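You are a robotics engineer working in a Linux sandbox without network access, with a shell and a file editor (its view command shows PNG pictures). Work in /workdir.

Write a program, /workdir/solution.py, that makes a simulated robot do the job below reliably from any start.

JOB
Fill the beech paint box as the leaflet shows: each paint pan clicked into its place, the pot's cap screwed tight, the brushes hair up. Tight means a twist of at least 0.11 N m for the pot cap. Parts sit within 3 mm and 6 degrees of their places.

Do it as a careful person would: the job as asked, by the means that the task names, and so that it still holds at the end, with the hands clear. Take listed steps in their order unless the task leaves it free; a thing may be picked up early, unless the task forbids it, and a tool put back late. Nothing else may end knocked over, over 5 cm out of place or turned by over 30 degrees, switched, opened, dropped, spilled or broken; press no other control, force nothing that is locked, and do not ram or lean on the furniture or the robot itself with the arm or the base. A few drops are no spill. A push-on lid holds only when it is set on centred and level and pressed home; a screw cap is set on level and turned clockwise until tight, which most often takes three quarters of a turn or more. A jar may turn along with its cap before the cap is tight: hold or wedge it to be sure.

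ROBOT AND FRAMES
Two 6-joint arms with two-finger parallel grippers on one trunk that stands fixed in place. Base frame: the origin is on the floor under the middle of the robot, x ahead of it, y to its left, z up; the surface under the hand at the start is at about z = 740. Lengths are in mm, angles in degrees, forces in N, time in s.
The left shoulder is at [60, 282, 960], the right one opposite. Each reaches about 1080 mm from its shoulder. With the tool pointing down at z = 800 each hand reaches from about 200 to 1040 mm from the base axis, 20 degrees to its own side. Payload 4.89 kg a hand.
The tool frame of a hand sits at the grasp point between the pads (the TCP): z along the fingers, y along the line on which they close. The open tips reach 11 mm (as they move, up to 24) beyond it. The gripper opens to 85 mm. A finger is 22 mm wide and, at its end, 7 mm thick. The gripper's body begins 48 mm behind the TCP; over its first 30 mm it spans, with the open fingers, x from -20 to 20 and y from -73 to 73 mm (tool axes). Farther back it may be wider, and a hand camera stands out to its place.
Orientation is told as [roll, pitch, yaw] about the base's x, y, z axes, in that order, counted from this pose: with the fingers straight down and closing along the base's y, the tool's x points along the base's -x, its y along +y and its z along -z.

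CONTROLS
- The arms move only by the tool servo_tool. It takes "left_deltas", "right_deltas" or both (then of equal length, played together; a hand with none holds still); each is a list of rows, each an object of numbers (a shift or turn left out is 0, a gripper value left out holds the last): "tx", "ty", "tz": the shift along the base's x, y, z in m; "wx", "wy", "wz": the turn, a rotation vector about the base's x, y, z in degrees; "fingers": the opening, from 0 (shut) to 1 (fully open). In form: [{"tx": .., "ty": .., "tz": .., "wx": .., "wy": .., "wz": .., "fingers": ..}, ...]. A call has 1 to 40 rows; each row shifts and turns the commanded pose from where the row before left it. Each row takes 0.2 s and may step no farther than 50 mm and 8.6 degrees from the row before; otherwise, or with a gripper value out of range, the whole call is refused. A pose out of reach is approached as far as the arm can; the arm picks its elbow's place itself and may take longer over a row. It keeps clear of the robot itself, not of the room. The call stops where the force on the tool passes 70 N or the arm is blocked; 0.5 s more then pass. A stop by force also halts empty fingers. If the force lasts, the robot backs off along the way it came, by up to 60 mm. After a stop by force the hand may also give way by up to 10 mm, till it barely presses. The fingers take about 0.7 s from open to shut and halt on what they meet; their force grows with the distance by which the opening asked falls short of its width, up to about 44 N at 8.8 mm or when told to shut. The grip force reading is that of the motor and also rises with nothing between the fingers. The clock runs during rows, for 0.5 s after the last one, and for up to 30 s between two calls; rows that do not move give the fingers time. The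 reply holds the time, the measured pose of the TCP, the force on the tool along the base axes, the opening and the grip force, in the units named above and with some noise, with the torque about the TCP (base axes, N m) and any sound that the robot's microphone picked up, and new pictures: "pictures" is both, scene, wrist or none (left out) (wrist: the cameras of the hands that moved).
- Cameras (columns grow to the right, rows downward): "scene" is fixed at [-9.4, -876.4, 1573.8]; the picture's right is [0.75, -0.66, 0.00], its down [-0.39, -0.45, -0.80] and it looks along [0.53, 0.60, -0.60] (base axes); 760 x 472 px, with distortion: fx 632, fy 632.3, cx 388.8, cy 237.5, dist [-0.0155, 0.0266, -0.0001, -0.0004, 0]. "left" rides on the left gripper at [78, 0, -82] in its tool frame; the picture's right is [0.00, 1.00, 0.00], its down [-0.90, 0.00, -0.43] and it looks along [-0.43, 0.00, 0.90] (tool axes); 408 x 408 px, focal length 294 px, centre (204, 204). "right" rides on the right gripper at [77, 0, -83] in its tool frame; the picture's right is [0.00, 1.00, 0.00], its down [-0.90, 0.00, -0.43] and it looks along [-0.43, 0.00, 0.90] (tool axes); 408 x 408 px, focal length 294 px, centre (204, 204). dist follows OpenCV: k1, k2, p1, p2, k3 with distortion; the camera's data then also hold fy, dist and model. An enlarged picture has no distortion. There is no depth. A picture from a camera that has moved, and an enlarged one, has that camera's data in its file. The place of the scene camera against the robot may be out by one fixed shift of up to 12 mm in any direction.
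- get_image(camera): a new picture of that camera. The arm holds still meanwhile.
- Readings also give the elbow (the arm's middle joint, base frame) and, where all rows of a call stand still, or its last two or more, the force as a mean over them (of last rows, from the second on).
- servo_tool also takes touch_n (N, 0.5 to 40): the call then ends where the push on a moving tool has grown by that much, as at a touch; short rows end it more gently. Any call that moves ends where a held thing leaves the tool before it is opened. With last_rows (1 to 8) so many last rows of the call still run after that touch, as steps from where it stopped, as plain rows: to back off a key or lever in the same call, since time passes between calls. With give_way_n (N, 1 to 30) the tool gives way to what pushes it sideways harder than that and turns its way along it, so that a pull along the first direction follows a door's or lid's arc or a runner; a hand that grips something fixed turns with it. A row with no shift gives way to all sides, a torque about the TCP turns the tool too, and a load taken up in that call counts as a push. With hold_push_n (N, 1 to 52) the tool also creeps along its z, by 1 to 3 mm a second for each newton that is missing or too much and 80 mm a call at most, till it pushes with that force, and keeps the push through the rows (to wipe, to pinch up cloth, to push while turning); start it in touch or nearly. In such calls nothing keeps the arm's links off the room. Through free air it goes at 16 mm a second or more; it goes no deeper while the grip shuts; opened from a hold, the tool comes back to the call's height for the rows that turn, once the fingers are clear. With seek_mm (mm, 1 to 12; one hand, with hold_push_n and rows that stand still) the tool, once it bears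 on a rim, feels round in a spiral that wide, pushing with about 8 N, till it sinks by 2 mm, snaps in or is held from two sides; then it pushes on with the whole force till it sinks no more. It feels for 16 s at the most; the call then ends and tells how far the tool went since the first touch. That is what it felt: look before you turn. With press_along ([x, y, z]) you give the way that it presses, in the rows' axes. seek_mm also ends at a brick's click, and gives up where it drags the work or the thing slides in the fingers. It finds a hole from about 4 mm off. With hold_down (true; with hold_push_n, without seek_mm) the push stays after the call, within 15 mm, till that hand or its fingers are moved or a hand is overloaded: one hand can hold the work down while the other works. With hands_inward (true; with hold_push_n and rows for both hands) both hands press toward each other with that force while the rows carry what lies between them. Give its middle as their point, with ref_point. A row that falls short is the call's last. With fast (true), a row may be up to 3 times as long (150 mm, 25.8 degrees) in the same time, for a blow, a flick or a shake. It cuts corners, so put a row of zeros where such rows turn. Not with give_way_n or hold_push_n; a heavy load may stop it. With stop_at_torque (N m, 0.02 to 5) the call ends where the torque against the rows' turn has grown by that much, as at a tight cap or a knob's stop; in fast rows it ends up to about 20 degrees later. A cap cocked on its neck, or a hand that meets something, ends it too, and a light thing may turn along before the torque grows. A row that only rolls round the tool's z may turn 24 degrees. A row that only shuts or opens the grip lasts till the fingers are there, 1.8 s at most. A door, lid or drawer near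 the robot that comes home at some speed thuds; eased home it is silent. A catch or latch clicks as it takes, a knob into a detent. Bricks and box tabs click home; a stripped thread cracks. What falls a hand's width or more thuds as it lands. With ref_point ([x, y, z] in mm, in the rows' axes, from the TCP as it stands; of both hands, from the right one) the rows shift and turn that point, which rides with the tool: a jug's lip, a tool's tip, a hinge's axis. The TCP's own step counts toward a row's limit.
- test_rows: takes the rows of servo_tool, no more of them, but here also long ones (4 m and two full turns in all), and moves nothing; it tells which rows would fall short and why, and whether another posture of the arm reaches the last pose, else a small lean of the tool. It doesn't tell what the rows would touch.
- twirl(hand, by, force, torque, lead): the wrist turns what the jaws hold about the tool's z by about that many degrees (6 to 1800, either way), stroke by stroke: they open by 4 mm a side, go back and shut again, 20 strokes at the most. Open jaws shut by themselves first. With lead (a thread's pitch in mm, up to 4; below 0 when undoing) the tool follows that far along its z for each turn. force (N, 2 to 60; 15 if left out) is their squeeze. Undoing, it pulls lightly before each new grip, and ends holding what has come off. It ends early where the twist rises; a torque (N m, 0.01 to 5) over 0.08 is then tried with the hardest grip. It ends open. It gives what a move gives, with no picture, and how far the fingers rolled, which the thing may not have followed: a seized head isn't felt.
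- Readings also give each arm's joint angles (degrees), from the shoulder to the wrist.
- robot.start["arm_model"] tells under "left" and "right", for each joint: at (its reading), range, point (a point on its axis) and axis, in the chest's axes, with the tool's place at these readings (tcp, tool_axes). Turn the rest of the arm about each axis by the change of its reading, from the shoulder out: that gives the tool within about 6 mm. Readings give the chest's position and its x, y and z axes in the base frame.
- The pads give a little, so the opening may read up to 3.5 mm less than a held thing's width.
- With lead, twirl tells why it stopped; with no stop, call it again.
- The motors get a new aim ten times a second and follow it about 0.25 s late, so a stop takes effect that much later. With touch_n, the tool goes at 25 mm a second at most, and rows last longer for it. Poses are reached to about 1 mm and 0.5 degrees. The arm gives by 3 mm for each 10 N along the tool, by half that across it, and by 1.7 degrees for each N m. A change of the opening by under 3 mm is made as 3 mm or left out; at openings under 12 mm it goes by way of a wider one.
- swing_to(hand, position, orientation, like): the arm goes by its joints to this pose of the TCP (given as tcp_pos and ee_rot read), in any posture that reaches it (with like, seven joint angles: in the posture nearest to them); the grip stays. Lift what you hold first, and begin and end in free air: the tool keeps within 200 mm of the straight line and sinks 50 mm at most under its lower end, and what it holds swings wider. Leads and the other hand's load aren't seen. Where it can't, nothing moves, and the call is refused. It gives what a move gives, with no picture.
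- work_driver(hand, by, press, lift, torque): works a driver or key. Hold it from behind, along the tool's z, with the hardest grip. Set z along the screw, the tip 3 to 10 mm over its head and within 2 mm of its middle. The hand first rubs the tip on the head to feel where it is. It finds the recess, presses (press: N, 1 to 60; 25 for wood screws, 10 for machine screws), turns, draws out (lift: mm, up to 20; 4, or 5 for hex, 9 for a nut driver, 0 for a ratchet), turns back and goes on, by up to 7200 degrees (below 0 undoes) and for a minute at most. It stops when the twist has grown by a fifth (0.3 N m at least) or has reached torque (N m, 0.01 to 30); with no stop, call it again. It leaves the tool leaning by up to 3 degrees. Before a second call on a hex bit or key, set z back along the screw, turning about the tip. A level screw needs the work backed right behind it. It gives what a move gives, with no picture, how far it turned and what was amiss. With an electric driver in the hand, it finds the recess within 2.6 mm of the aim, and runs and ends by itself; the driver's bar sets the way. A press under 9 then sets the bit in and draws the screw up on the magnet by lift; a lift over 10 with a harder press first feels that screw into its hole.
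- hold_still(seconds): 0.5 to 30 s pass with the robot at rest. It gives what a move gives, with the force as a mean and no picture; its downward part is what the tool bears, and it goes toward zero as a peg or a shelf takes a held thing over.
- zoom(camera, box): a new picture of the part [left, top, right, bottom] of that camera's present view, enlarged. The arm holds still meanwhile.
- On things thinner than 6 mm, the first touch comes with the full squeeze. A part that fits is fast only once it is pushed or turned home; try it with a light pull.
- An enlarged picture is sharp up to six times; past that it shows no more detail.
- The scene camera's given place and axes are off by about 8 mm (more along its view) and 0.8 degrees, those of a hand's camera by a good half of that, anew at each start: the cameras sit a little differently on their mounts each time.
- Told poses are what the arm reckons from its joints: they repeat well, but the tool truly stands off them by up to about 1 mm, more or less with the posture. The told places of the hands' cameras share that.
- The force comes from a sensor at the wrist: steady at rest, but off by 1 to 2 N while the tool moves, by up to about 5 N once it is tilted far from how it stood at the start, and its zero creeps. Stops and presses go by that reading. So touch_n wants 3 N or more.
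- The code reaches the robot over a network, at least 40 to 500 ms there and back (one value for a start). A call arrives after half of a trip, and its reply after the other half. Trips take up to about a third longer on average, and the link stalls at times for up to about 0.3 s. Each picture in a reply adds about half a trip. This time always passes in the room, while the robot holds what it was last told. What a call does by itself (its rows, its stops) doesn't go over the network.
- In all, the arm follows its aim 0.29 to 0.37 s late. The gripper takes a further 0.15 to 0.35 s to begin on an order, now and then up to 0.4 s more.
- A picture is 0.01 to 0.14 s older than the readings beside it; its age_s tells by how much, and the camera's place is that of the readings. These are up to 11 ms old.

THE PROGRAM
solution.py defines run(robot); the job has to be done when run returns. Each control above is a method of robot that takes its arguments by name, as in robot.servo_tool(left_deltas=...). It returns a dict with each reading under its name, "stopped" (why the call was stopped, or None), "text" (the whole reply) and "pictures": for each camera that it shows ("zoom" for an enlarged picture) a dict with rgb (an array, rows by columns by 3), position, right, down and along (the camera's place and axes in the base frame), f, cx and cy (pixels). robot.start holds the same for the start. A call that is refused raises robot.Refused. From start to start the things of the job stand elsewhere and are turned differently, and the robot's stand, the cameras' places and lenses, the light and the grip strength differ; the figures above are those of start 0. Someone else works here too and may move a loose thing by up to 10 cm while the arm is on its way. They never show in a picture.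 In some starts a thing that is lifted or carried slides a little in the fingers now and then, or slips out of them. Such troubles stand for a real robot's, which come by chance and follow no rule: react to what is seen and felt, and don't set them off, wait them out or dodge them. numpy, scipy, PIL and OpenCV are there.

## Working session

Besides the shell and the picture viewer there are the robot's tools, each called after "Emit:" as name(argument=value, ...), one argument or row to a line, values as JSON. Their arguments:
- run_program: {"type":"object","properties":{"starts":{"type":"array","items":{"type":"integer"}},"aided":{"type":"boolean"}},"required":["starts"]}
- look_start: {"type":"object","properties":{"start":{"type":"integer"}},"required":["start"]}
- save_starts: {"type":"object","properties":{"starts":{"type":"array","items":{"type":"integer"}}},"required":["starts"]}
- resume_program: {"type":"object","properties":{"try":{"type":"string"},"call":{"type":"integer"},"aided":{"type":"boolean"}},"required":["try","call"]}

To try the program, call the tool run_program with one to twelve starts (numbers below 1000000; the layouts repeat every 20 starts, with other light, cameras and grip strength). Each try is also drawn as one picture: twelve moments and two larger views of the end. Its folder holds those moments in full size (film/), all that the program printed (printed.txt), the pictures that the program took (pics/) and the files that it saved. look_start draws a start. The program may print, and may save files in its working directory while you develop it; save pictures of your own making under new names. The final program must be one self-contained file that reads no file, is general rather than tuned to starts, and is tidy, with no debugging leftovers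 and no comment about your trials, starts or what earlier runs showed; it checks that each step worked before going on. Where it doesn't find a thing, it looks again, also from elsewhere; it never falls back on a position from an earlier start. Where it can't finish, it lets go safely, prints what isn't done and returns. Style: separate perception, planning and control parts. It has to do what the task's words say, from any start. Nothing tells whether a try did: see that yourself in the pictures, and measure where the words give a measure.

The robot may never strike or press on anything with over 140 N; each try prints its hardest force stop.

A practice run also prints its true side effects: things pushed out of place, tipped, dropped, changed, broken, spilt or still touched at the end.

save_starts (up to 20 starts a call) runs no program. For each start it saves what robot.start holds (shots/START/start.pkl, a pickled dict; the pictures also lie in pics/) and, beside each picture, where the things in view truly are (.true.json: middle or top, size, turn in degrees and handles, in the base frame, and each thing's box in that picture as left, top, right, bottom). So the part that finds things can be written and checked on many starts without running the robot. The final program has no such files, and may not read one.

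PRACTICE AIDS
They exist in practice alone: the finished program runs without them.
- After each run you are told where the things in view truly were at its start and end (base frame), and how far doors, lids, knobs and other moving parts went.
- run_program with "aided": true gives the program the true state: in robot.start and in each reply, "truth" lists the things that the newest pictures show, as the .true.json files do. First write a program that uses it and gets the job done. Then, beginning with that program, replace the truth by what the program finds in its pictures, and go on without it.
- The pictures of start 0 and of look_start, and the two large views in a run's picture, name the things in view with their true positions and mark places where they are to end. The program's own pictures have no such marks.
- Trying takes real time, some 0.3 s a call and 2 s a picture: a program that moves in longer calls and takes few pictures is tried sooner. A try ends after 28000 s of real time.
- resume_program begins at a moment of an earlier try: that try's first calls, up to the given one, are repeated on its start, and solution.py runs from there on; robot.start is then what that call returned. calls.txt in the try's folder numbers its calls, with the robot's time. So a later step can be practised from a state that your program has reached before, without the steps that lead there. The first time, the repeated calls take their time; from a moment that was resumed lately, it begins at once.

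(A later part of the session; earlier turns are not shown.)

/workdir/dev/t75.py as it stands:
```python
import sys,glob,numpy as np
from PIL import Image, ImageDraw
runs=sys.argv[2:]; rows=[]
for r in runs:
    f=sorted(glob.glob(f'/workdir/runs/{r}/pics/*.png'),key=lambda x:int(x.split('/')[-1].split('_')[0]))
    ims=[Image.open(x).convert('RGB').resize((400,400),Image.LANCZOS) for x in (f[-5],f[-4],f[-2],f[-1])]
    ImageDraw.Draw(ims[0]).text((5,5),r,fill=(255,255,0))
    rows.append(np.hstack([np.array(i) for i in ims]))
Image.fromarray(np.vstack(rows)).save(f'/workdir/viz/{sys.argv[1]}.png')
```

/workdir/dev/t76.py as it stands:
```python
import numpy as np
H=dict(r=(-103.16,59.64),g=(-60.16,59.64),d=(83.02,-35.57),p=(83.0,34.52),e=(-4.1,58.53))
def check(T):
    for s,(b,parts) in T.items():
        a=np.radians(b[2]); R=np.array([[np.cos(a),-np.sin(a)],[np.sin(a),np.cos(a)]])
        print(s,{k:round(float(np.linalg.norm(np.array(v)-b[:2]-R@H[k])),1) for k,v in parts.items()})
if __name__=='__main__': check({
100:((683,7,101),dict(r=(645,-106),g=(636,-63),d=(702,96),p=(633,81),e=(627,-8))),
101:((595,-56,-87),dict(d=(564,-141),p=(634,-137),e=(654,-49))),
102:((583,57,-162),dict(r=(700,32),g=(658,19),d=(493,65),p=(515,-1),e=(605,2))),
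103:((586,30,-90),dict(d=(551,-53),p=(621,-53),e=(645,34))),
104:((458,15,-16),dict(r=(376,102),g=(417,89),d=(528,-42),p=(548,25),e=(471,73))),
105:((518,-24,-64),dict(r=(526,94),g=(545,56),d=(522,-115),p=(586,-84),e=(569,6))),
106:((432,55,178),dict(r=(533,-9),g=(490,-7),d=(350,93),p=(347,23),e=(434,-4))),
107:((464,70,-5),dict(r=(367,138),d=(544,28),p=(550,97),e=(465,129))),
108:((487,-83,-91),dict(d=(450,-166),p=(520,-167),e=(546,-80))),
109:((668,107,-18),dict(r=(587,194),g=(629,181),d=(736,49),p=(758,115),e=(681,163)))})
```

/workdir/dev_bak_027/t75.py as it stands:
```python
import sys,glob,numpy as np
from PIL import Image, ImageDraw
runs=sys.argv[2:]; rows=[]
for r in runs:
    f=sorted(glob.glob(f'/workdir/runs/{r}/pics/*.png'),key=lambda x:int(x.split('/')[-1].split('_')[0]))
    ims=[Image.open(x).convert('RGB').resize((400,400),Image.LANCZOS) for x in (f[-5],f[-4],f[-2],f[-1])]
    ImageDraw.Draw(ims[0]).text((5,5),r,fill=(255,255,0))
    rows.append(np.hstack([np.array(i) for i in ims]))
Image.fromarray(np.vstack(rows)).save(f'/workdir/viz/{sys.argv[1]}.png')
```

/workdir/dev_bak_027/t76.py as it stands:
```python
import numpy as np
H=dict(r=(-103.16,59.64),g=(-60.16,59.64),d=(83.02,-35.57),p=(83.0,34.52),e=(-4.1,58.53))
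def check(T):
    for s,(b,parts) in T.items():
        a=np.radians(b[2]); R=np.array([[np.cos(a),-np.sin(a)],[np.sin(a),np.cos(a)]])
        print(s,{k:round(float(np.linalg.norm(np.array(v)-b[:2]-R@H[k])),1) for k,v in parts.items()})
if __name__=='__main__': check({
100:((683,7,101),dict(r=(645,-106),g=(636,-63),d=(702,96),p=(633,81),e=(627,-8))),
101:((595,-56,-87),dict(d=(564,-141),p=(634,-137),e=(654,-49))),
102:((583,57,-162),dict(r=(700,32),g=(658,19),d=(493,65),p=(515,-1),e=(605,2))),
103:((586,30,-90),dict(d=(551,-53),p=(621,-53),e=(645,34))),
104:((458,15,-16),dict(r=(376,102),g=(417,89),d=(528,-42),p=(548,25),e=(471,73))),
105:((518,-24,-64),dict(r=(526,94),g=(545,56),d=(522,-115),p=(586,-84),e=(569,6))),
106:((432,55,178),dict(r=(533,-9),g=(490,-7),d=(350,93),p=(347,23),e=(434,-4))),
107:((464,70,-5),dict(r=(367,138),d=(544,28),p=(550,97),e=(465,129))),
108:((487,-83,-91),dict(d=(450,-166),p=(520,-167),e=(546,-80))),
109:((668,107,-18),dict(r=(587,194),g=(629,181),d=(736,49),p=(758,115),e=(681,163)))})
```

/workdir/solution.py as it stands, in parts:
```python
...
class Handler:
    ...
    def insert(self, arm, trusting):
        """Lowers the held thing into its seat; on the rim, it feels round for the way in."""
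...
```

View /workdir/viz/m037a.png

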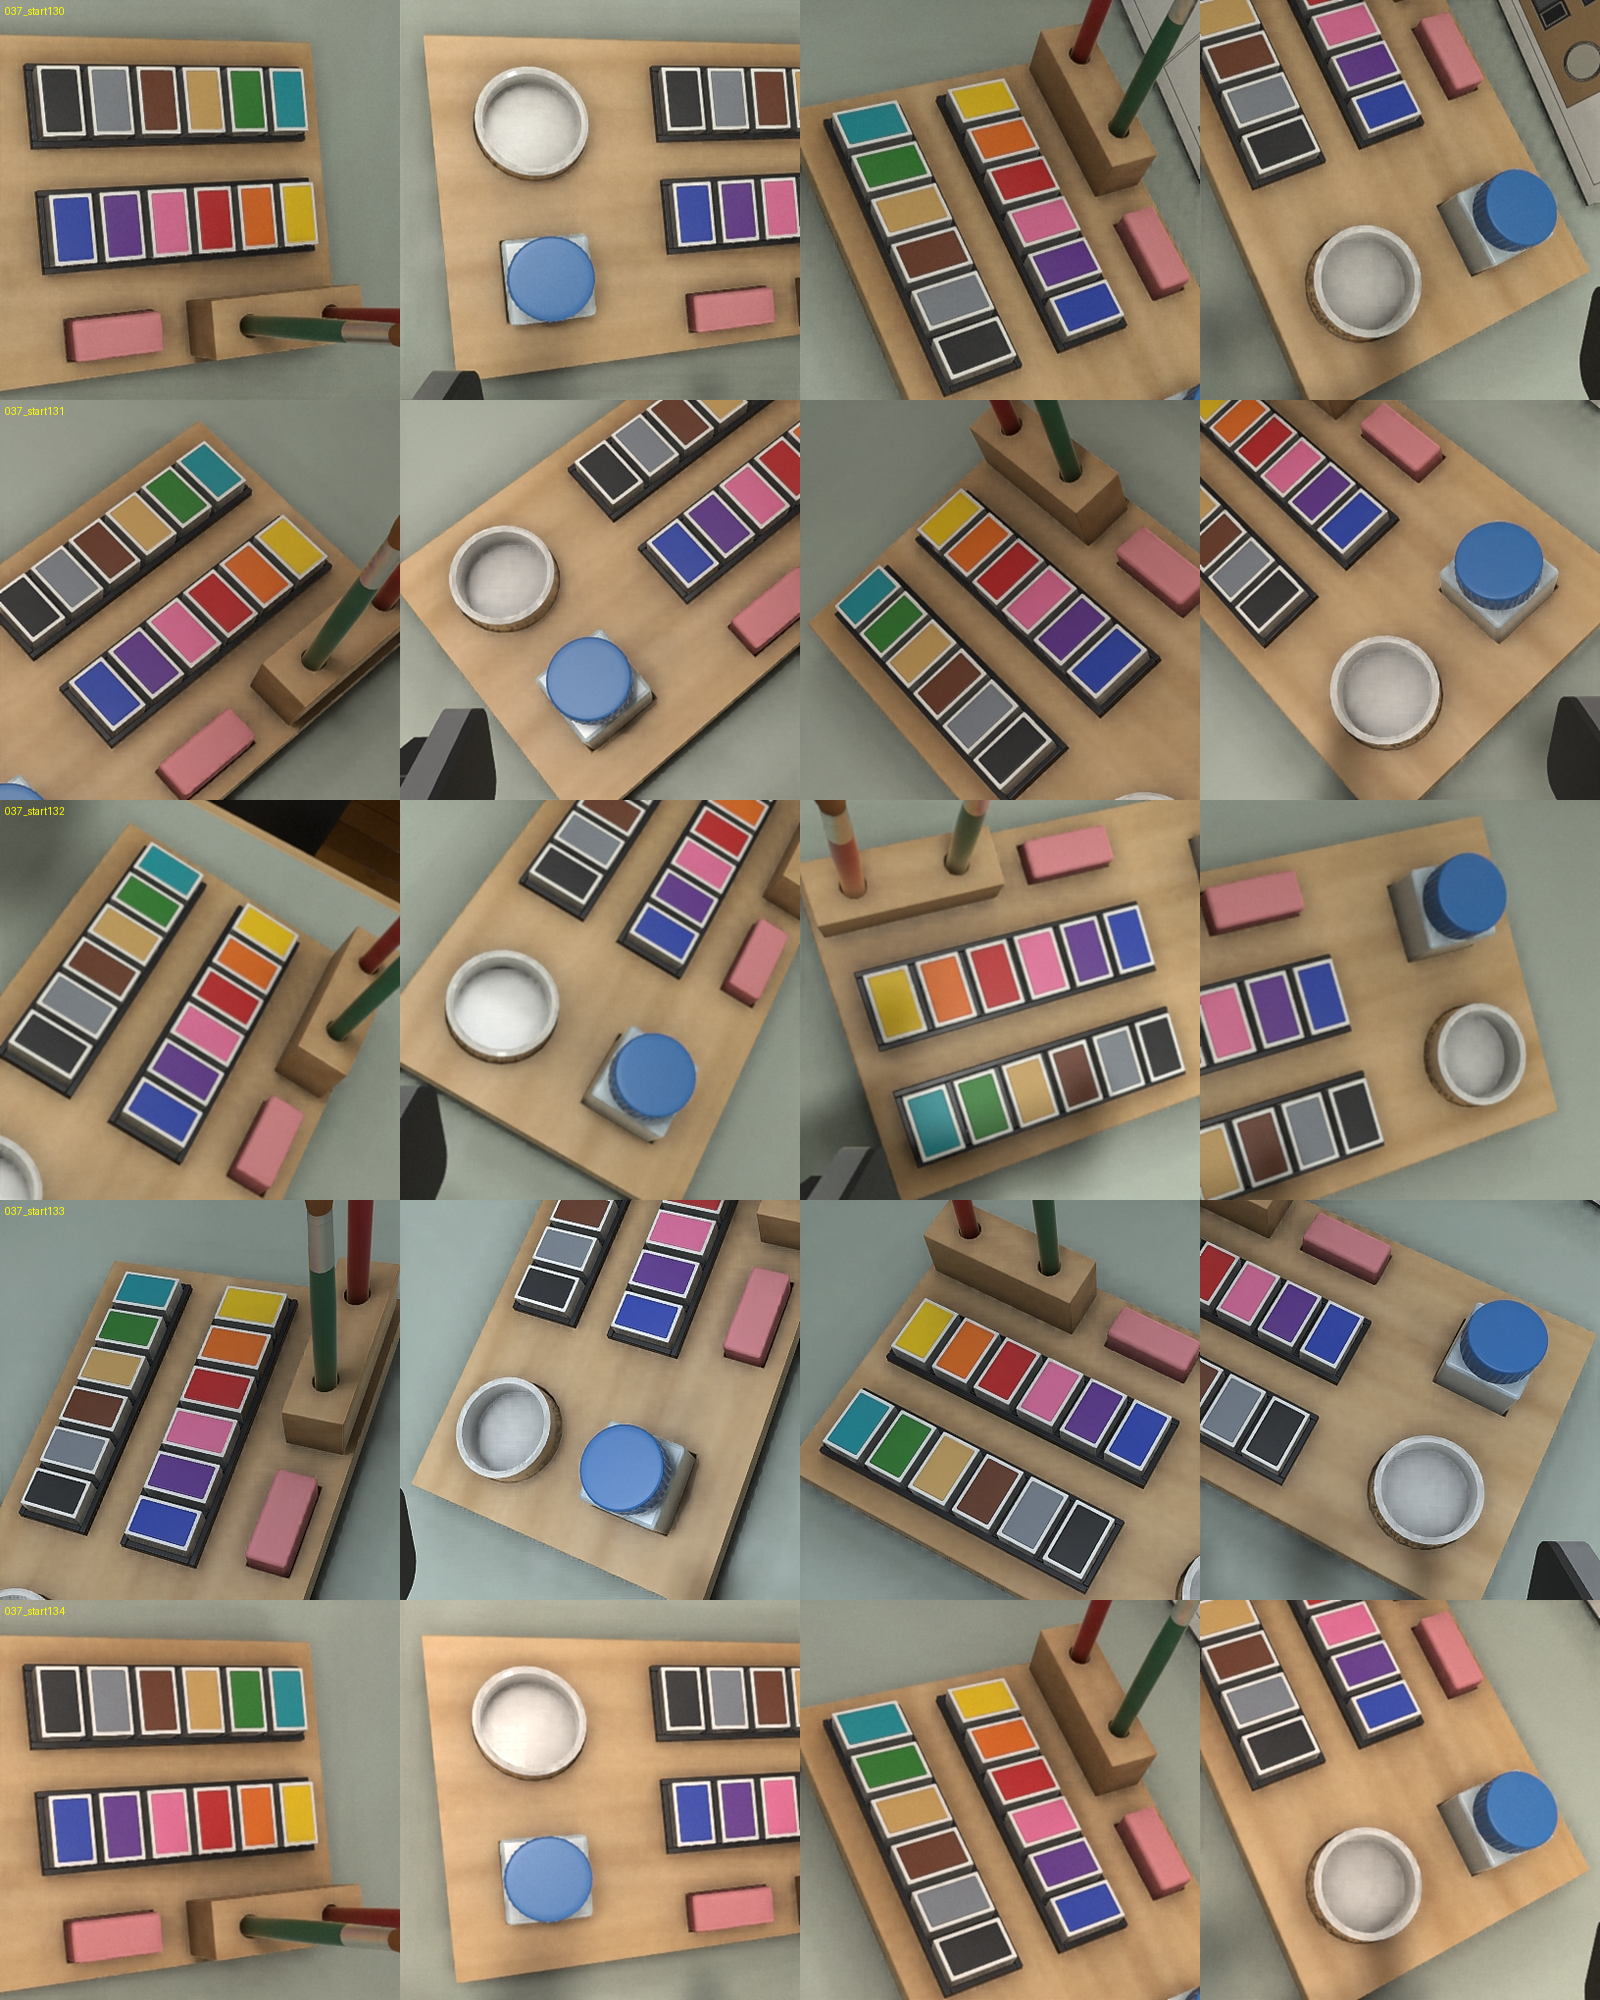

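View /workdir/viz/m037b.png

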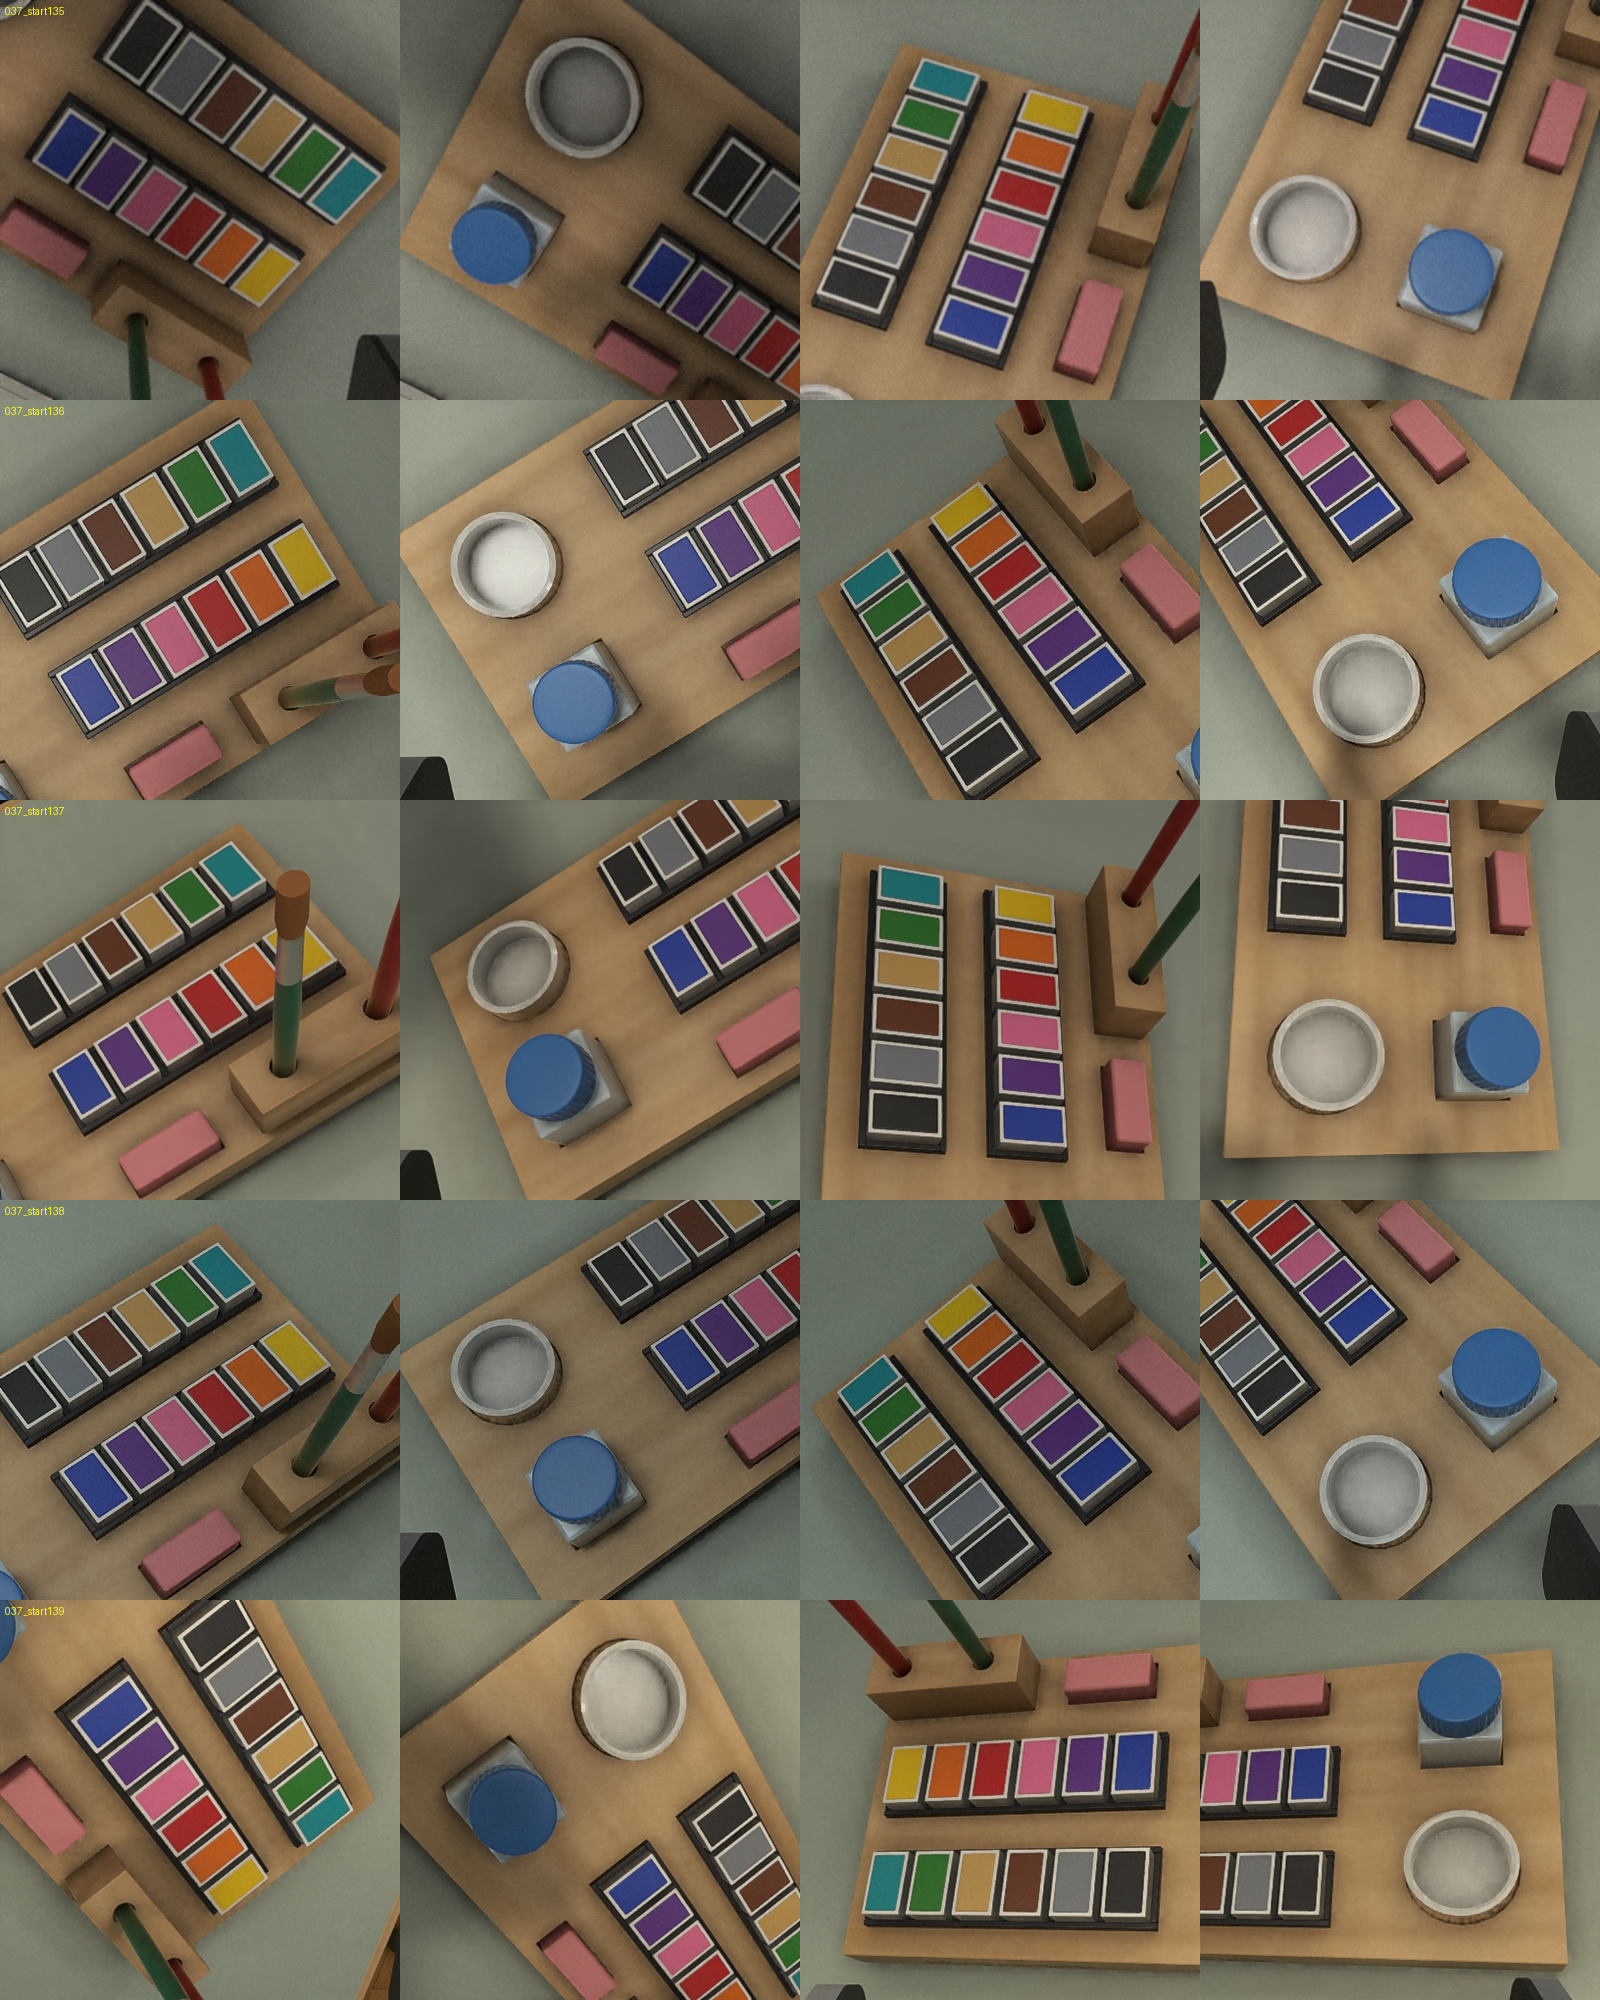

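Emit:
run_program(
  starts=[140,141,142,143,144,145,146,147,148,149],
)

```text
start 140: the program ran to its end; ended at 774 s after 596 calls; force stops 0; side effects: none; picture: runs/038_start140/film.png
truly, at the start (base frame, mm): beech paint box middle [682.0, 7.0, 763.0], turned 101.0 degrees; red paintbrush middle [752.0, -280.0, 756.0], turned -176.0 degrees; green paintbrush middle [801.0, -273.0, 756.0], turned 8.0 degrees; mixing dish middle [656.0, -218.0, 748.0], turned -136.0 degrees; square water pot middle [884.0, -345.0, 762.0], turned 105.0 degrees; block eraser middle [572.0, -172.0, 748.0], turned 151.0 degrees; yellow paint pan middle [846.0, 403.0, 745.0], turned 40.0 degrees; orange paint pan middle [778.0, 237.0, 745.0], turned 154.0 degrees; red paint pan middle [849.0, 102.0, 745.0], turned 100.0 degrees; pink paint pan middle [561.0, 240.0, 745.0], turned 120.0 degrees; purple paint pan middle [717.0, 228.0, 745.0], turned -91.0 degrees; blue paint pan middle [778.0, 305.0, 745.0], turned -109.0 degrees; teal paint pan middle [563.0, 421.0, 745.0], turned -152.0 degrees; green paint pan middle [922.0, 288.0, 745.0], turned 117.0 degrees; beige paint pan middle [639.0, 231.0, 745.0], turned 33.0 degrees; brown paint pan middle [816.0, -19.0, 745.0], turned -4.0 degrees
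truly, at the end (base frame, mm): beech paint box middle [684.0, 7.0, 763.0], turned 101.0 degrees; red paintbrush middle [645.0, -105.0, 829.0], turned 131.0 degrees; green paintbrush middle [636.0, -62.0, 828.0], turned -10.0 degrees; mixing dish middle [703.0, 96.0, 763.0], turned -149.0 degrees; square water pot middle [634.0, 83.0, 770.0], turned 100.0 degrees; block eraser middle [627.0, -7.0, 763.0], turned 101.0 degrees; yellow paint pan middle [692.0, -94.0, 766.0], turned -79.0 degrees; orange paint pan middle [688.0, -71.0, 766.0], turned 101.0 degrees; red paint pan middle [684.0, -49.0, 766.0], turned 101.0 degrees; pink paint pan middle [680.0, -27.0, 766.0], turned 101.0 degrees; purple paint pan middle [675.0, -5.0, 766.0], turned -79.0 degrees; blue paint pan middle [671.0, 18.0, 766.0], turned -79.0 degrees; teal paint pan middle [746.0, -83.0, 766.0], turned 101.0 degrees; green paint pan middle [742.0, -61.0, 766.0], turned 101.0 degrees; beige paint pan middle [738.0, -39.0, 766.0], turned 101.0 degrees; brown paint pan middle [734.0, -17.0, 766.0], turned -79.0 degrees
The paint box is filled.

start 141: the program ran to its end; ended at 1089 s after 726 calls; force stops 0; side effects: none; picture: runs/038_start141/film.png
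truly, at the start (base frame, mm): beech paint box middle [682.0, -59.0, 763.0], turned -89.0 degrees; red paintbrush middle [690.0, -356.0, 756.0], turned -157.0 degrees; green paintbrush middle [734.0, -334.0, 756.0], turned 27.0 degrees; mixing dish middle [569.0, -271.0, 748.0], turned 158.0 degrees; square water pot middle [582.0, -357.0, 762.0], turned 91.0 degrees; block eraser middle [700.0, -517.0, 748.0], turned 75.0 degrees; yellow paint pan middle [784.0, 401.0, 745.0], turned 142.0 degrees; orange paint pan middle [721.0, 360.0, 745.0], turned -139.0 degrees; red paint pan middle [722.0, 226.0, 745.0], turned -90.0 degrees; pink paint pan middle [938.0, 157.0, 745.0], turned -111.0 degrees; purple paint pan middle [550.0, 241.0, 745.0], turned 113.0 degrees; blue paint pan middle [660.0, -247.0, 745.0], turned 90.0 degrees; teal paint pan middle [655.0, 101.0, 745.0], turned -86.0 degrees; green paint pan middle [453.0, 84.0, 745.0], turned -141.0 degrees; beige paint pan middle [712.0, 125.0, 745.0], turned -29.0 degrees; brown paint pan middle [724.0, -242.0, 745.0], turned -73.0 degrees
truly, at the end (base frame, mm): beech paint box middle [614.0, -77.0, 763.0], turned -88.0 degrees; red paintbrush middle [669.0, 28.0, 829.0], turned -77.0 degrees; green paintbrush middle [671.0, -15.0, 828.0], turned 142.0 degrees; mixing dish middle [581.0, -162.0, 763.0], turned 177.0 degrees; square water pot middle [652.0, -159.0, 770.0], turned 92.0 degrees; block eraser middle [672.0, -71.0, 763.0], turned 92.0 degrees; yellow paint pan middle [620.0, 24.0, 766.0], turned 92.0 degrees; orange paint pan middle [621.0, 1.0, 766.0], turned -88.0 degrees; red paint pan middle [622.0, -22.0, 766.0], turned -88.0 degrees; pink paint pan middle [623.0, -44.0, 766.0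], turned -87.0 degrees; purple paint pan middle [624.0, -67.0, 766.0], turned -88.0 degrees; blue paint pan middle [625.0, -90.0, 766.0], turned 92.0 degrees; teal paint pan middle [565.0, 22.0, 766.0], turned -88.0 degrees; green paint pan middle [566.0, -1.0, 766.0], turned -88.0 degrees; beige paint pan middle [567.0, -24.0, 766.0], turned -88.0 degrees; brown paint pan middle [568.0, -46.0, 766.0], turned -88.0 degrees
Trying again, as the box has been moved.
The pink pan: it slipped out of the fingers.
The purple pan: it slipped out of the fingers.
The paint box is filled.

start 142: the program ran to its end; ended at 938 s after 592 calls; force stops 0; side effects: none; picture: runs/038_start142/film.png
truly, at the start (base frame, mm): beech paint box middle [583.0, 57.0, 763.0], turned -162.0 degrees; red paintbrush middle [596.0, -200.0, 756.0], turned -174.0 degrees; green paintbrush middle [644.0, -192.0, 756.0], turned 10.0 degrees; mixing dish middle [480.0, -111.0, 748.0], turned -148.0 degrees; square water pot middle [661.0, -347.0, 762.0], turned 152.0 degrees; block eraser middle [436.0, -226.0, 748.0], turned 78.0 degrees; yellow paint pan middle [686.0, 272.0, 745.0], turned -110.0 degrees; orange paint pan middle [733.0, 361.0, 745.0], turned -62.0 degrees; red paint pan middle [527.0, 477.0, 745.0], turned 101.0 degrees; pink paint pan middle [694.0, -93.0, 745.0], turned 143.0 degrees; purple paint pan middle [627.0, 206.0, 745.0], turned -71.0 degrees; blue paint pan middle [538.0, 252.0, 745.0], turned 121.0 degrees; teal paint pan middle [646.0, 377.0, 745.0], turned 84.0 degrees; green paint pan middle [587.0, 341.0, 745.0], turned -110.0 degrees; beige paint pan middle [545.0, 198.0, 745.0], turned 99.0 degrees; brown paint pan middle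 [855.0, 239.0, 745.0], turned -116.0 degrees
truly, at the end (base frame, mm): beech paint box middle [580.0, 52.0, 763.0], turned -162.0 degrees; green paintbrush middle [656.0, 12.0, 828.0], turned 127.0 degrees; mixing dish middle [491.0, 61.0, 763.0], turned -128.0 degrees; square water pot middle [512.0, -6.0, 770.0], turned -163.0 degrees; block eraser middle [602.0, -2.0, 763.0], turned 18.0 degrees; yellow paint pan middle [680.0, 73.0, 766.0], turned -162.0 degrees; orange paint pan middle [658.0, 66.0, 766.0], turned -162.0 degrees; red paint pan middle [636.0, 59.0, 766.0], turned 18.0 degrees; pink paint pan middle [615.0, 52.0, 766.0], turned -162.0 degrees; purple paint pan middle [593.0, 45.0, 766.0], turned -162.0 degrees; blue paint pan middle [572.0, 38.0, 766.0], turned 18.0 degrees; teal paint pan middle [663.0, 126.0, 766.0], turned 17.0 degrees; green paint pan middle [641.0, 119.0, 766.0], turned -162.0 degrees; beige paint pan middle [620.0, 112.0, 766.0], turned 18.0 degrees; brown paint pan middle [598.0, 105.0, 766.0], turned -162.0 degrees; grey paint pan middle [576.0, 98.0, 766.0], turned -162.0 degrees
The purple pan: the fingers did not get hold of it.
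The paint box is filled.

start 143: the program ran to its end; ended at 709 s after 559 calls; force stops 0; side effects: none; picture: runs/038_start143/film.png
truly, at the start (base frame, mm): beech paint box middle [587.0, 30.0, 763.0], turned -90.0 degrees; red paintbrush middle [554.0, -182.0, 756.0], turned 173.0 degrees; green paintbrush middle [603.0, -185.0, 756.0], turned -2.0 degrees; mixing dish middle [669.0, -236.0, 748.0], turned -160.0 degrees; square water pot middle [372.0, -1.0, 762.0], turned -134.0 degrees; block eraser middle [470.0, -181.0, 748.0], turned 107.0 degrees; yellow paint pan middle [595.0, 217.0, 745.0], turned -110.0 degrees; orange paint pan middle [519.0, 508.0, 745.0], turned -167.0 degrees; red paint pan middle [471.0, 145.0, 745.0], turned 48.0 degrees; pink paint pan middle [400.0, 282.0, 745.0], turned -154.0 degrees; purple paint pan middle [609.0, 442.0, 745.0], turned -51.0 degrees; blue paint pan middle [555.0, 433.0, 745.0], turned 136.0 degrees; teal paint pan middle [658.0, 358.0, 745.0], turned -148.0 degrees; green paint pan middle [690.0, 128.0, 745.0], turned -172.0 degrees; beige paint pan middle [646.0, 218.0, 745.0], turned 3.0 degrees; brown paint pan middle [779.0, 361.0, 745.0], turned -132.0 degrees
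truly, at the end (base frame, mm): beech paint box middle [587.0, 30.0, 763.0], turned -90.0 degrees; red paintbrush middle [647.0, 133.0, 829.0], turned -119.0 degrees; green paintbrush middle [646.0, 90.0, 828.0], turned -1.0 degrees; mixing dish middle [551.0, -53.0, 763.0], turned -137.0 degrees; square water pot middle [622.0, -52.0, 770.0], turned -180.0 degrees; block eraser middle [646.0, 35.0, 763.0], turned 90.0 degrees; yellow paint pan middle [598.0, 131.0, 766.0], turned -90.0 degrees; orange paint pan middle [598.0, 109.0, 766.0], turned 90.0 degrees; red paint pan middle [597.0, 86.0, 766.0], turned 90.0 degrees; pink paint pan middle [597.0, 63.0, 766.0], turned -90.0 degrees; purple paint pan middle [597.0, 40.0, 766.0], turned -90.0 degrees; blue paint pan middle [597.0, 18.0, 766.0], turned 90.0 degrees; teal paint pan middle [543.0, 131.0, 766.0], turned -90.0 degrees; green paint pan middle [543.0, 109.0, 766.0], turned -90.0 degrees; beige paint pan middle [542.0, 86.0, 766.0], turned -90.0 degrees; brown paint pan middle [542.0, 63.0, 766.0], turned -90.0 degrees
The paint box is filled.

start 144: the program ran to its end; ended at 1035 s after 568 calls; force stops 0; side effects: none; picture: runs/038_start144/film.png
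truly, at the start (base frame, mm): beech paint box middle [458.0, 16.0, 763.0], turned -16.0 degrees; red paintbrush middle [524.0, -232.0, 756.0], turned 177.0 degrees; green paintbrush middle [572.0, -231.0, 756.0], turned 1.0 degrees; mixing dish middle [440.0, -148.0, 748.0], turned 131.0 degrees; square water pot middle [425.0, -226.0, 762.0], turned 17.0 degrees; block eraser middle [529.0, -413.0, 748.0], turned -22.0 degrees; yellow paint pan middle [639.0, 433.0, 745.0], turned -120.0 degrees; orange paint pan middle [524.0, 170.0, 745.0], turned 52.0 degrees; red paint pan middle [581.0, 515.0, 745.0], turned -16.0 degrees; pink paint pan middle [680.0, 255.0, 745.0], turned 175.0 degrees; purple paint pan middle [582.0, 468.0, 745.0], turned 102.0 degrees; blue paint pan middle [579.0, 184.0, 745.0], turned -115.0 degrees; teal paint pan middle [640.0, -3.0, 745.0], turned 10.0 degrees; green paint pan middle [472.0, 225.0, 745.0], turned -134.0 degrees; beige paint pan middle [743.0, 236.0, 745.0], turned 66.0 degrees; brown paint pan middle [818.0, 263.0, 745.0], turned 121.0 degrees
truly, at the end (base frame, mm): beech paint box middle [459.0, 17.0, 763.0], turned -16.0 degrees; red paintbrush middle [376.0, 103.0, 829.0], turned -165.0 degrees; green paintbrush middle [418.0, 91.0, 828.0], turned -167.0 degrees; mixing dish middle [529.0, -40.0, 763.0], turned 153.0 degrees; square water pot middle [548.0, 27.0, 770.0], turned 75.0 degrees; block eraser middle [471.0, 74.0, 763.0], turned -16.0 degrees; yellow paint pan middle [364.0, 55.0, 766.0], turned 164.0 degrees; orange paint pan middle [386.0, 49.0, 766.0], turned -16.0 degrees; red paint pan middle [408.0, 42.0, 766.0], turned -16.0 degrees; pink paint pan middle [430.0, 36.0, 766.0], turned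 164.0 degrees; purple paint pan middle [452.0, 30.0, 766.0], turned -16.0 degrees; blue paint pan middle [473.0, 23.0, 766.0], turned 164.0 degrees; teal paint pan middle [349.0, 2.0, 766.0], turned -16.0 degrees; green paint pan middle [371.0, -4.0, 766.0], turned 164.0 degrees; beige paint pan middle [393.0, -11.0, 766.0], turned -16.0 degrees; brown paint pan middle [415.0, -17.0, 766.0], turned 164.0 degrees
The paint box is filled.

start 145: the program ran to its end; ended at 835 s after 602 calls; force stops 0; side effects: none; picture: runs/038_start145/film.png
truly, at the start (base frame, mm): beech paint box middle [517.0, -25.0, 763.0], turned -64.0 degrees; red paintbrush middle [549.0, -299.0, 756.0], turned -162.0 degrees; green paintbrush middle [594.0, -281.0, 756.0], turned 22.0 degrees; mixing dish middle [642.0, -423.0, 748.0], turned 171.0 degrees; square water pot middle [700.0, -326.0, 762.0], turned 79.0 degrees; block eraser middle [400.0, -231.0, 748.0], turned 134.0 degrees; yellow paint pan middle [676.0, 173.0, 745.0], turned 16.0 degrees; orange paint pan middle [677.0, 70.0, 745.0], turned -83.0 degrees; red paint pan middle [790.0, 322.0, 745.0], turned -161.0 degrees; pink paint pan middle [636.0, 385.0, 745.0], turned 106.0 degrees; purple paint pan middle [365.0, 296.0, 745.0], turned -116.0 degrees; blue paint pan middle [574.0, 199.0, 745.0], turned 109.0 degrees; teal paint pan middle [499.0, 215.0, 745.0], turned 69.0 degrees; green paint pan middle [352.0, 88.0, 745.0], turned -134.0 degrees; beige paint pan middle [828.0, 218.0, 745.0], turned 156.0 degrees; brown paint pan middle [582.0, 367.0, 745.0], turned 128.0 degrees
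truly, at the end (base frame, mm): beech paint box middle [517.0, -24.0, 763.0], turned -64.0 degrees; red paintbrush middle [525.0, 95.0, 829.0], turned -13.0 degrees; green paintbrush middle [545.0, 56.0, 828.0], turned 165.0 degrees; mixing dish middle [521.0, -114.0, 763.0], turned -127.0 degrees; square water pot middle [584.0, -84.0, 770.0], turned 114.0 degrees; block eraser middle [568.0, 6.0, 763.0], turned 116.0 degrees; yellow paint pan middle [483.0, 72.0, 766.0], turned -64.0 degrees; orange paint pan middle [493.0, 51.0, 766.0], turned -64.0 degrees; red paint pan middle [503.0, 31.0, 766.0], turned 116.0 degrees; pink paint pan middle [512.0, 10.0, 766.0], turned 116.0 degrees; purple paint pan middle [522.0, -10.0, 766.0], turned -64.0 degrees; blue paint pan middle [532.0, -31.0, 766.0], turned 116.0 degrees; teal paint pan middle [433.0, 48.0, 766.0], turned 116.0 degrees; green paint pan middle [443.0, 27.0, 766.0], turned -64.0 degrees; beige paint pan middle [453.0, 7.0, 766.0], turned 116.0 degrees; brown paint pan middle [463.0, -14.0, 766.0], turned 116.0 degrees
The paint box is filled.

start 146: the program ran to its end; ended at 768 s after 562 calls; force stops 0; side effects: none; picture: runs/038_start146/film.png
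truly, at the start (base frame, mm): beech paint box middle [429.0, 57.0, 763.0], turned 179.0 degrees; red paintbrush middle [524.0, -135.0, 756.0], turned 155.0 degrees; green paintbrush middle [569.0, -153.0, 756.0], turned -21.0 degrees; mixing dish middle [426.0, -257.0, 748.0], turned 99.0 degrees; square water pot middle [656.0, -21.0, 762.0], turned -23.0 degrees; block eraser middle [652.0, -253.0, 748.0], turned 25.0 degrees; yellow paint pan middle [559.0, 179.0, 745.0], turned -99.0 degrees; orange paint pan middle [436.0, 202.0, 745.0], turned -84.0 degrees; red paint pan middle [456.0, 508.0, 745.0], turned 53.0 degrees; pink paint pan middle [459.0, 338.0, 745.0], turned -24.0 degrees; purple paint pan middle [511.0, 207.0, 745.0], turned -91.0 degrees; blue paint pan middle [623.0, 462.0, 745.0], turned -144.0 degrees; teal paint pan middle [642.0, 325.0, 745.0], turned 100.0 degrees; green paint pan middle [697.0, 289.0, 745.0], turned 126.0 degrees; beige paint pan middle [798.0, 534.0, 745.0], turned 17.0 degrees; brown paint pan middle [562.0, 269.0, 745.0], turned 36.0 degrees
truly, at the end (base frame, mm): beech paint box middle [428.0, 56.0, 763.0], turned 180.0 degrees; mixing dish middle [344.0, 92.0, 763.0], turned 122.0 degrees; square water pot middle [344.0, 22.0, 770.0], turned -2.0 degrees; block eraser middle [432.0, -3.0, 763.0], turned -1.0 degrees; orange paint pan middle [506.0, 45.0, 766.0], turned 0.0 degrees; red paint pan middle [483.0, 45.0, 766.0], turned 0.0 degrees; pink paint pan middle [460.0, 45.0, 766.0], turned 0.0 degrees; purple paint pan middle [438.0, 45.0, 766.0], turned 180.0 degrees; blue paint pan middle [415.0, 46.0, 766.0], turned 180.0 degrees; teal paint pan middle [529.0, 100.0, 766.0], turned 0.0 degrees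; green paint pan middle [506.0, 100.0, 766.0], turned 180.0 degrees; beige paint pan middle [483.0, 100.0, 766.0], turned 0.0 degrees; brown paint pan middle [461.0, 100.0, 766.0], turned 0.0 degrees; grey paint pan middle [438.0, 100.0, 766.0], turned 180.0 degrees; black paint pan middle [415.0, 101.0, 766.0], turned 0.0 degrees; pot cap middle [344.0, 22.0, 789.0], turned -82.0 degrees
The paint box is filled.

start 147: the program ran to its end; ended at 1004 s after 609 calls; force stops 0; side effects: none; picture: runs/038_start147/film.png
truly, at the start (base frame, mm): beech paint box middle [464.0, 70.0, 763.0], turned -5.0 degrees; red paintbrush middle [565.0, -165.0, 756.0], turned 160.0 degrees; green paintbrush middle [612.0, -178.0, 756.0], turned -15.0 degrees; mixing dish middle [650.0, 31.0, 748.0], turned 140.0 degrees; square water pot middle [462.0, -216.0, 762.0], turned 37.0 degrees; block eraser middle [676.0, -154.0, 748.0], turned -60.0 degrees; yellow paint pan middle [541.0, 501.0, 745.0], turned 126.0 degrees; orange paint pan middle [379.0, 305.0, 745.0], turned -1.0 degrees; red paint pan middle [623.0, 341.0, 745.0], turned 74.0 degrees; pink paint pan middle [626.0, 467.0, 745.0], turned 30.0 degrees; purple paint pan middle [638.0, 610.0, 745.0], turned 167.0 degrees; blue paint pan middle [596.0, 253.0, 745.0], turned 10.0 degrees; teal paint pan middle [700.0, 244.0, 745.0], turned -14.0 degrees; green paint pan middle [425.0, 463.0, 745.0], turned -126.0 degrees; beige paint pan middle [483.0, 375.0, 745.0], turned 124.0 degrees; brown paint pan middle [506.0, 566.0, 745.0], turned -114.0 degrees
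truly, at the end (base frame, mm): beech paint box middle [465.0, 70.0, 763.0], turned -5.0 degrees; red paintbrush middle [367.0, 138.0, 829.0], turned -174.0 degrees; green paintbrush middle [410.0, 134.0, 828.0], turned -176.0 degrees; mixing dish middle [544.0, 27.0, 763.0], turned 159.0 degrees; square water pot middle [551.0, 97.0, 770.0], turned 85.0 degrees; block eraser middle [466.0, 129.0, 763.0], turned -5.0 degrees; yellow paint pan middle [365.0, 90.0, 766.0], turned 175.0 degrees; orange paint pan middle [388.0, 87.0, 766.0], turned -5.0 degrees; red paint pan middle [410.0, 85.0, 766.0], turned -5.0 degrees; pink paint pan middle [433.0, 83.0, 766.0], turned -5.0 degrees; purple paint pan middle [455.0, 81.0, 766.0], turned 175.0 degrees; blue paint pan middle [478.0, 79.0, 766.0], turned -5.0 degrees; teal paint pan middle [360.0, 35.0, 766.0], turned -5.0 degrees; green paint pan middle [383.0, 33.0, 766.0], turned 175.0 degrees; beige paint pan middle [405.0, 31.0, 766.0], turned -5.0 degrees; brown paint pan middle [428.0, 29.0, 766.0], turned 175.0 degrees
The yellow pan: the fingers did not get hold of it.
The green brush: it slid in the fingers.
The paint box is filled.

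start 148: the program ran to its end; ended at 855 s after 582 calls; force stops 0; side effects: none; picture: runs/038_start148/film.png
truly, at the start (base frame, mm): beech paint box middle [487.0, -84.0, 763.0], turned -91.0 degrees; red paintbrush middle [589.0, -330.0, 756.0], turned -178.0 degrees; green paintbrush middle [638.0, -325.0, 756.0], turned 6.0 degrees; mixing dish middle [698.0, -228.0, 748.0], turned -5.0 degrees; square water pot middle [481.0, -325.0, 762.0], turned 21.0 degrees; block eraser middle [694.0, -309.0, 748.0], turned 169.0 degrees; yellow paint pan middle [643.0, 153.0, 745.0], turned -16.0 degrees; orange paint pan middle [496.0, 174.0, 745.0], turned -170.0 degrees; red paint pan middle [633.0, 250.0, 745.0], turned 160.0 degrees; pink paint pan middle [686.0, 113.0, 745.0], turned 172.0 degrees; purple paint pan middle [693.0, 52.0, 745.0], turned 43.0 degrees; blue paint pan middle [441.0, 338.0, 745.0], turned 180.0 degrees; teal paint pan middle [557.0, 124.0, 745.0], turned 143.0 degrees; green paint pan middle [708.0, 371.0, 745.0], turned 30.0 degrees; beige paint pan middle [463.0, 118.0, 745.0], turned -43.0 degrees; brown paint pan middle [617.0, 42.0, 745.0], turned 134.0 degrees
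truly, at the end (base frame, mm): beech paint box middle [489.0, -85.0, 763.0], turned -91.0 degrees; mixing dish middle [452.0, -167.0, 763.0], turned -16.0 degrees; square water pot middle [523.0, -168.0, 770.0], turned -1.0 degrees; block eraser middle [548.0, -82.0, 763.0], turned -91.0 degrees; yellow paint pan middle [501.0, 16.0, 766.0], turned -91.0 degrees; orange paint pan middle [501.0, -7.0, 766.0], turned 89.0 degrees; red paint pan middle [500.0, -30.0, 766.0], turned 89.0 degrees; pink paint pan middle [500.0, -52.0, 766.0], turned 89.0 degrees; purple paint pan middle [500.0, -75.0, 766.0], turned 89.0 degrees; blue paint pan middle [499.0, -98.0, 766.0], turned 90.0 degrees; teal paint pan middle [446.0, 17.0, 766.0], turned 89.0 degrees; green paint pan middle [446.0, -6.0, 766.0], turned -91.0 degrees; beige paint pan middle [445.0, -29.0, 766.0], turned -91.0 degrees; brown paint pan middle [445.0, -52.0, 766.0], turned 89.0 degrees; grey paint pan middle [445.0, -74.0, 766.0], turned 89.0 degrees; black paint pan middle [444.0, -97.0, 766.0], turned -91.0 degrees
The yellow pan: the fingers did not get hold of it.
The paint box is filled.

start 149: the program ran to its end; ended at 877 s after 667 calls; force stops 0; side effects: none; picture: runs/038_start149/film.png
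truly, at the start (base frame, mm): beech paint box middle [668.0, 106.0, 763.0], turned -18.0 degrees; red paintbrush middle [715.0, -122.0, 756.0], turned 165.0 degrees; green paintbrush middle [763.0, -132.0, 756.0], turned -11.0 degrees; mixing dish middle [575.0, -85.0, 748.0], turned 133.0 degrees; square water pot middle [469.0, -278.0, 762.0], turned 125.0 degrees; block eraser middle [565.0, -168.0, 748.0], turned -38.0 degrees; yellow paint pan middle [586.0, 487.0, 745.0], turned 51.0 degrees; orange paint pan middle [720.0, 415.0, 745.0], turned 137.0 degrees; red paint pan middle [530.0, 258.0, 745.0], turned 100.0 degrees; pink paint pan middle [681.0, 328.0, 745.0], turned -173.0 degrees; purple paint pan middle [665.0, 600.0, 745.0], turned 89.0 degrees; blue paint pan middle [789.0, 261.0, 745.0], turned 6.0 degrees; teal paint pan middle [654.0, 253.0, 745.0], turned 103.0 degrees; green paint pan middle [551.0, 332.0, 745.0], turned -120.0 degrees; beige paint pan middle [641.0, 497.0, 745.0], turned 51.0 degrees; brown paint pan middle [888.0, 388.0, 745.0], turned 28.0 degrees
truly, at the end (base frame, mm): beech paint box middle [667.0, 107.0, 763.0], turned -17.0 degrees; mixing dish middle [735.0, 48.0, 763.0], turned 142.0 degrees; square water pot middle [756.0, 115.0, 770.0], turned 162.0 degrees; block eraser middle [681.0, 164.0, 763.0], turned -18.0 degrees; yellow paint pan middle [574.0, 147.0, 766.0], turned -18.0 degrees; orange paint pan middle [595.0, 141.0, 766.0], turned 162.0 degrees; red paint pan middle [617.0, 134.0, 766.0], turned 162.0 degrees; pink paint pan middle [639.0, 127.0, 766.0], turned 162.0 degrees; purple paint pan middle [660.0, 120.0, 766.0], turned -17.0 degrees; blue paint pan middle [682.0, 113.0, 766.0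], turned -17.0 degrees; teal paint pan middle [557.0, 95.0, 766.0], turned 162.0 degrees; green paint pan middle [579.0, 88.0, 766.0], turned 162.0 degrees; beige paint pan middle [601.0, 81.0, 766.0], turned -17.0 degrees; brown paint pan middle [622.0, 74.0, 766.0], turned -17.0 degrees; grey paint pan middle [644.0, 68.0, 766.0], turned 163.0 degrees; black paint pan middle [666.0, 61.0, 766.0], turned -17.0 degrees
The yellow pan: it slipped out of the fingers.
The blue pan: it slid in the fingers.
The pot: it slid in the fingers.
The paint box is filled.
```

```bash
cd /workdir; md5sum solution.py runs/038_start149/solution.py runs/037_start130/solution.py; python3 dev/t75.py m038a 038_start14{0,1,2,3,4}; python3 dev/t75.py m038b 038_start14{5,6,7,8,9}
python3 - <<'EOF'
import sys; sys.path.insert(0,'/workdir/dev')
from t76 import check
check({
140:((684,7,101),dict(r=(645,-105),g=(636,-62),d=(703,96),p=(634,83),e=(627,-7))),
141:((614,-77,-88),dict(r=(669,28),g=(671,-15),d=(581,-162),p=(652,-159),e=(672,-71))),
142:((580,52,-162),dict(g=(656,12),d=(491,61),p=(512,-6),e=(602,-2))),
143:((587,30,-90),dict(r=(647,133),g=(646,90),d=(551,-53),p=(622,-52),e=(646,35))),
144:((459,17,-16),dict(r=(376,103),g=(418,91),d=(529,-40),p=(548,27),e=(471,74))),
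145:((517,-24,-64),dict(r=(525,95),g=(545,56),d=(521,-114),p=(584,-84),e=(568,6))),
146:((428,56,180),dict(d=(344,92),p=(344,22),e=(432,-3))),
147:((465,70,-5),dict(r=(367,138),g=(410,134),d=(544,27),p=(551,97),e=(466,129))),
148:((489,-85,-91),dict(d=(452,-167),p=(523,-168),e=(548,-82))),
149:((667,107,-17),dict(d=(735,48),p=(756,115),e=(681,164)))})
EOF
cat runs/037_*/printed.txt runs/038_*/printed.txt | sed 's/^The [a-z ]*: //' | sort | uniq -c; grep -l "slipped" runs/037_*/printed.txt runs/038_*/printed.txt
```

```text
992eaf5a57e5564ea7db4ee3541b695e  solution.py
992eaf5a57e5564ea7db4ee3541b695e  runs/038_start149/solution.py
992eaf5a57e5564ea7db4ee3541b695e  runs/037_start130/solution.py
140 {'r': 0.7, 'g': 1.7, 'd': 0.7, 'p': 1.1, 'e': 1.2}
141 {'r': 1.0, 'g': 0.5, 'd': 0.9, 'p': 0.7, 'e': 0.4}
142 {'g': 1.9, 'd': 1.3, 'p': 0.5, 'e': 0.4}
143 {'r': 0.4, 'g': 0.7, 'd': 0.4, 'p': 1.1, 'e': 1.0}
144 {'r': 0.4, 'g': 0.4, 'd': 0.1, 'p': 0.4, 'e': 0.4}
145 {'r': 0.4, 'g': 0.8, 'd': 0.5, 'p': 0.7, 'e': 0.7}
146 {'d': 1.1, 'p': 1.1, 'e': 0.5}
147 {'r': 0.6, 'g': 0.7, 'd': 0.7, 'p': 0.3, 'e': 0.3}
148 {'d': 0.4, 'p': 1.1, 'e': 0.4}
149 {'d': 1.2, 'p': 0.9, 'e': 0.8}
     20 The paint box is filled.
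      1 Trying again, as the box has been moved.
      1 it is not where it was.
      9 it slid in the fingers.
      9 it slipped out of the fingers.
      5 the fingers did not get hold of it.
runs/037_start130/printed.txt
runs/037_start133/printed.txt
runs/037_start134/printed.txt
runs/037_start139/printed.txt
runs/038_start141/printed.txt
runs/038_start149/printed.txt
```

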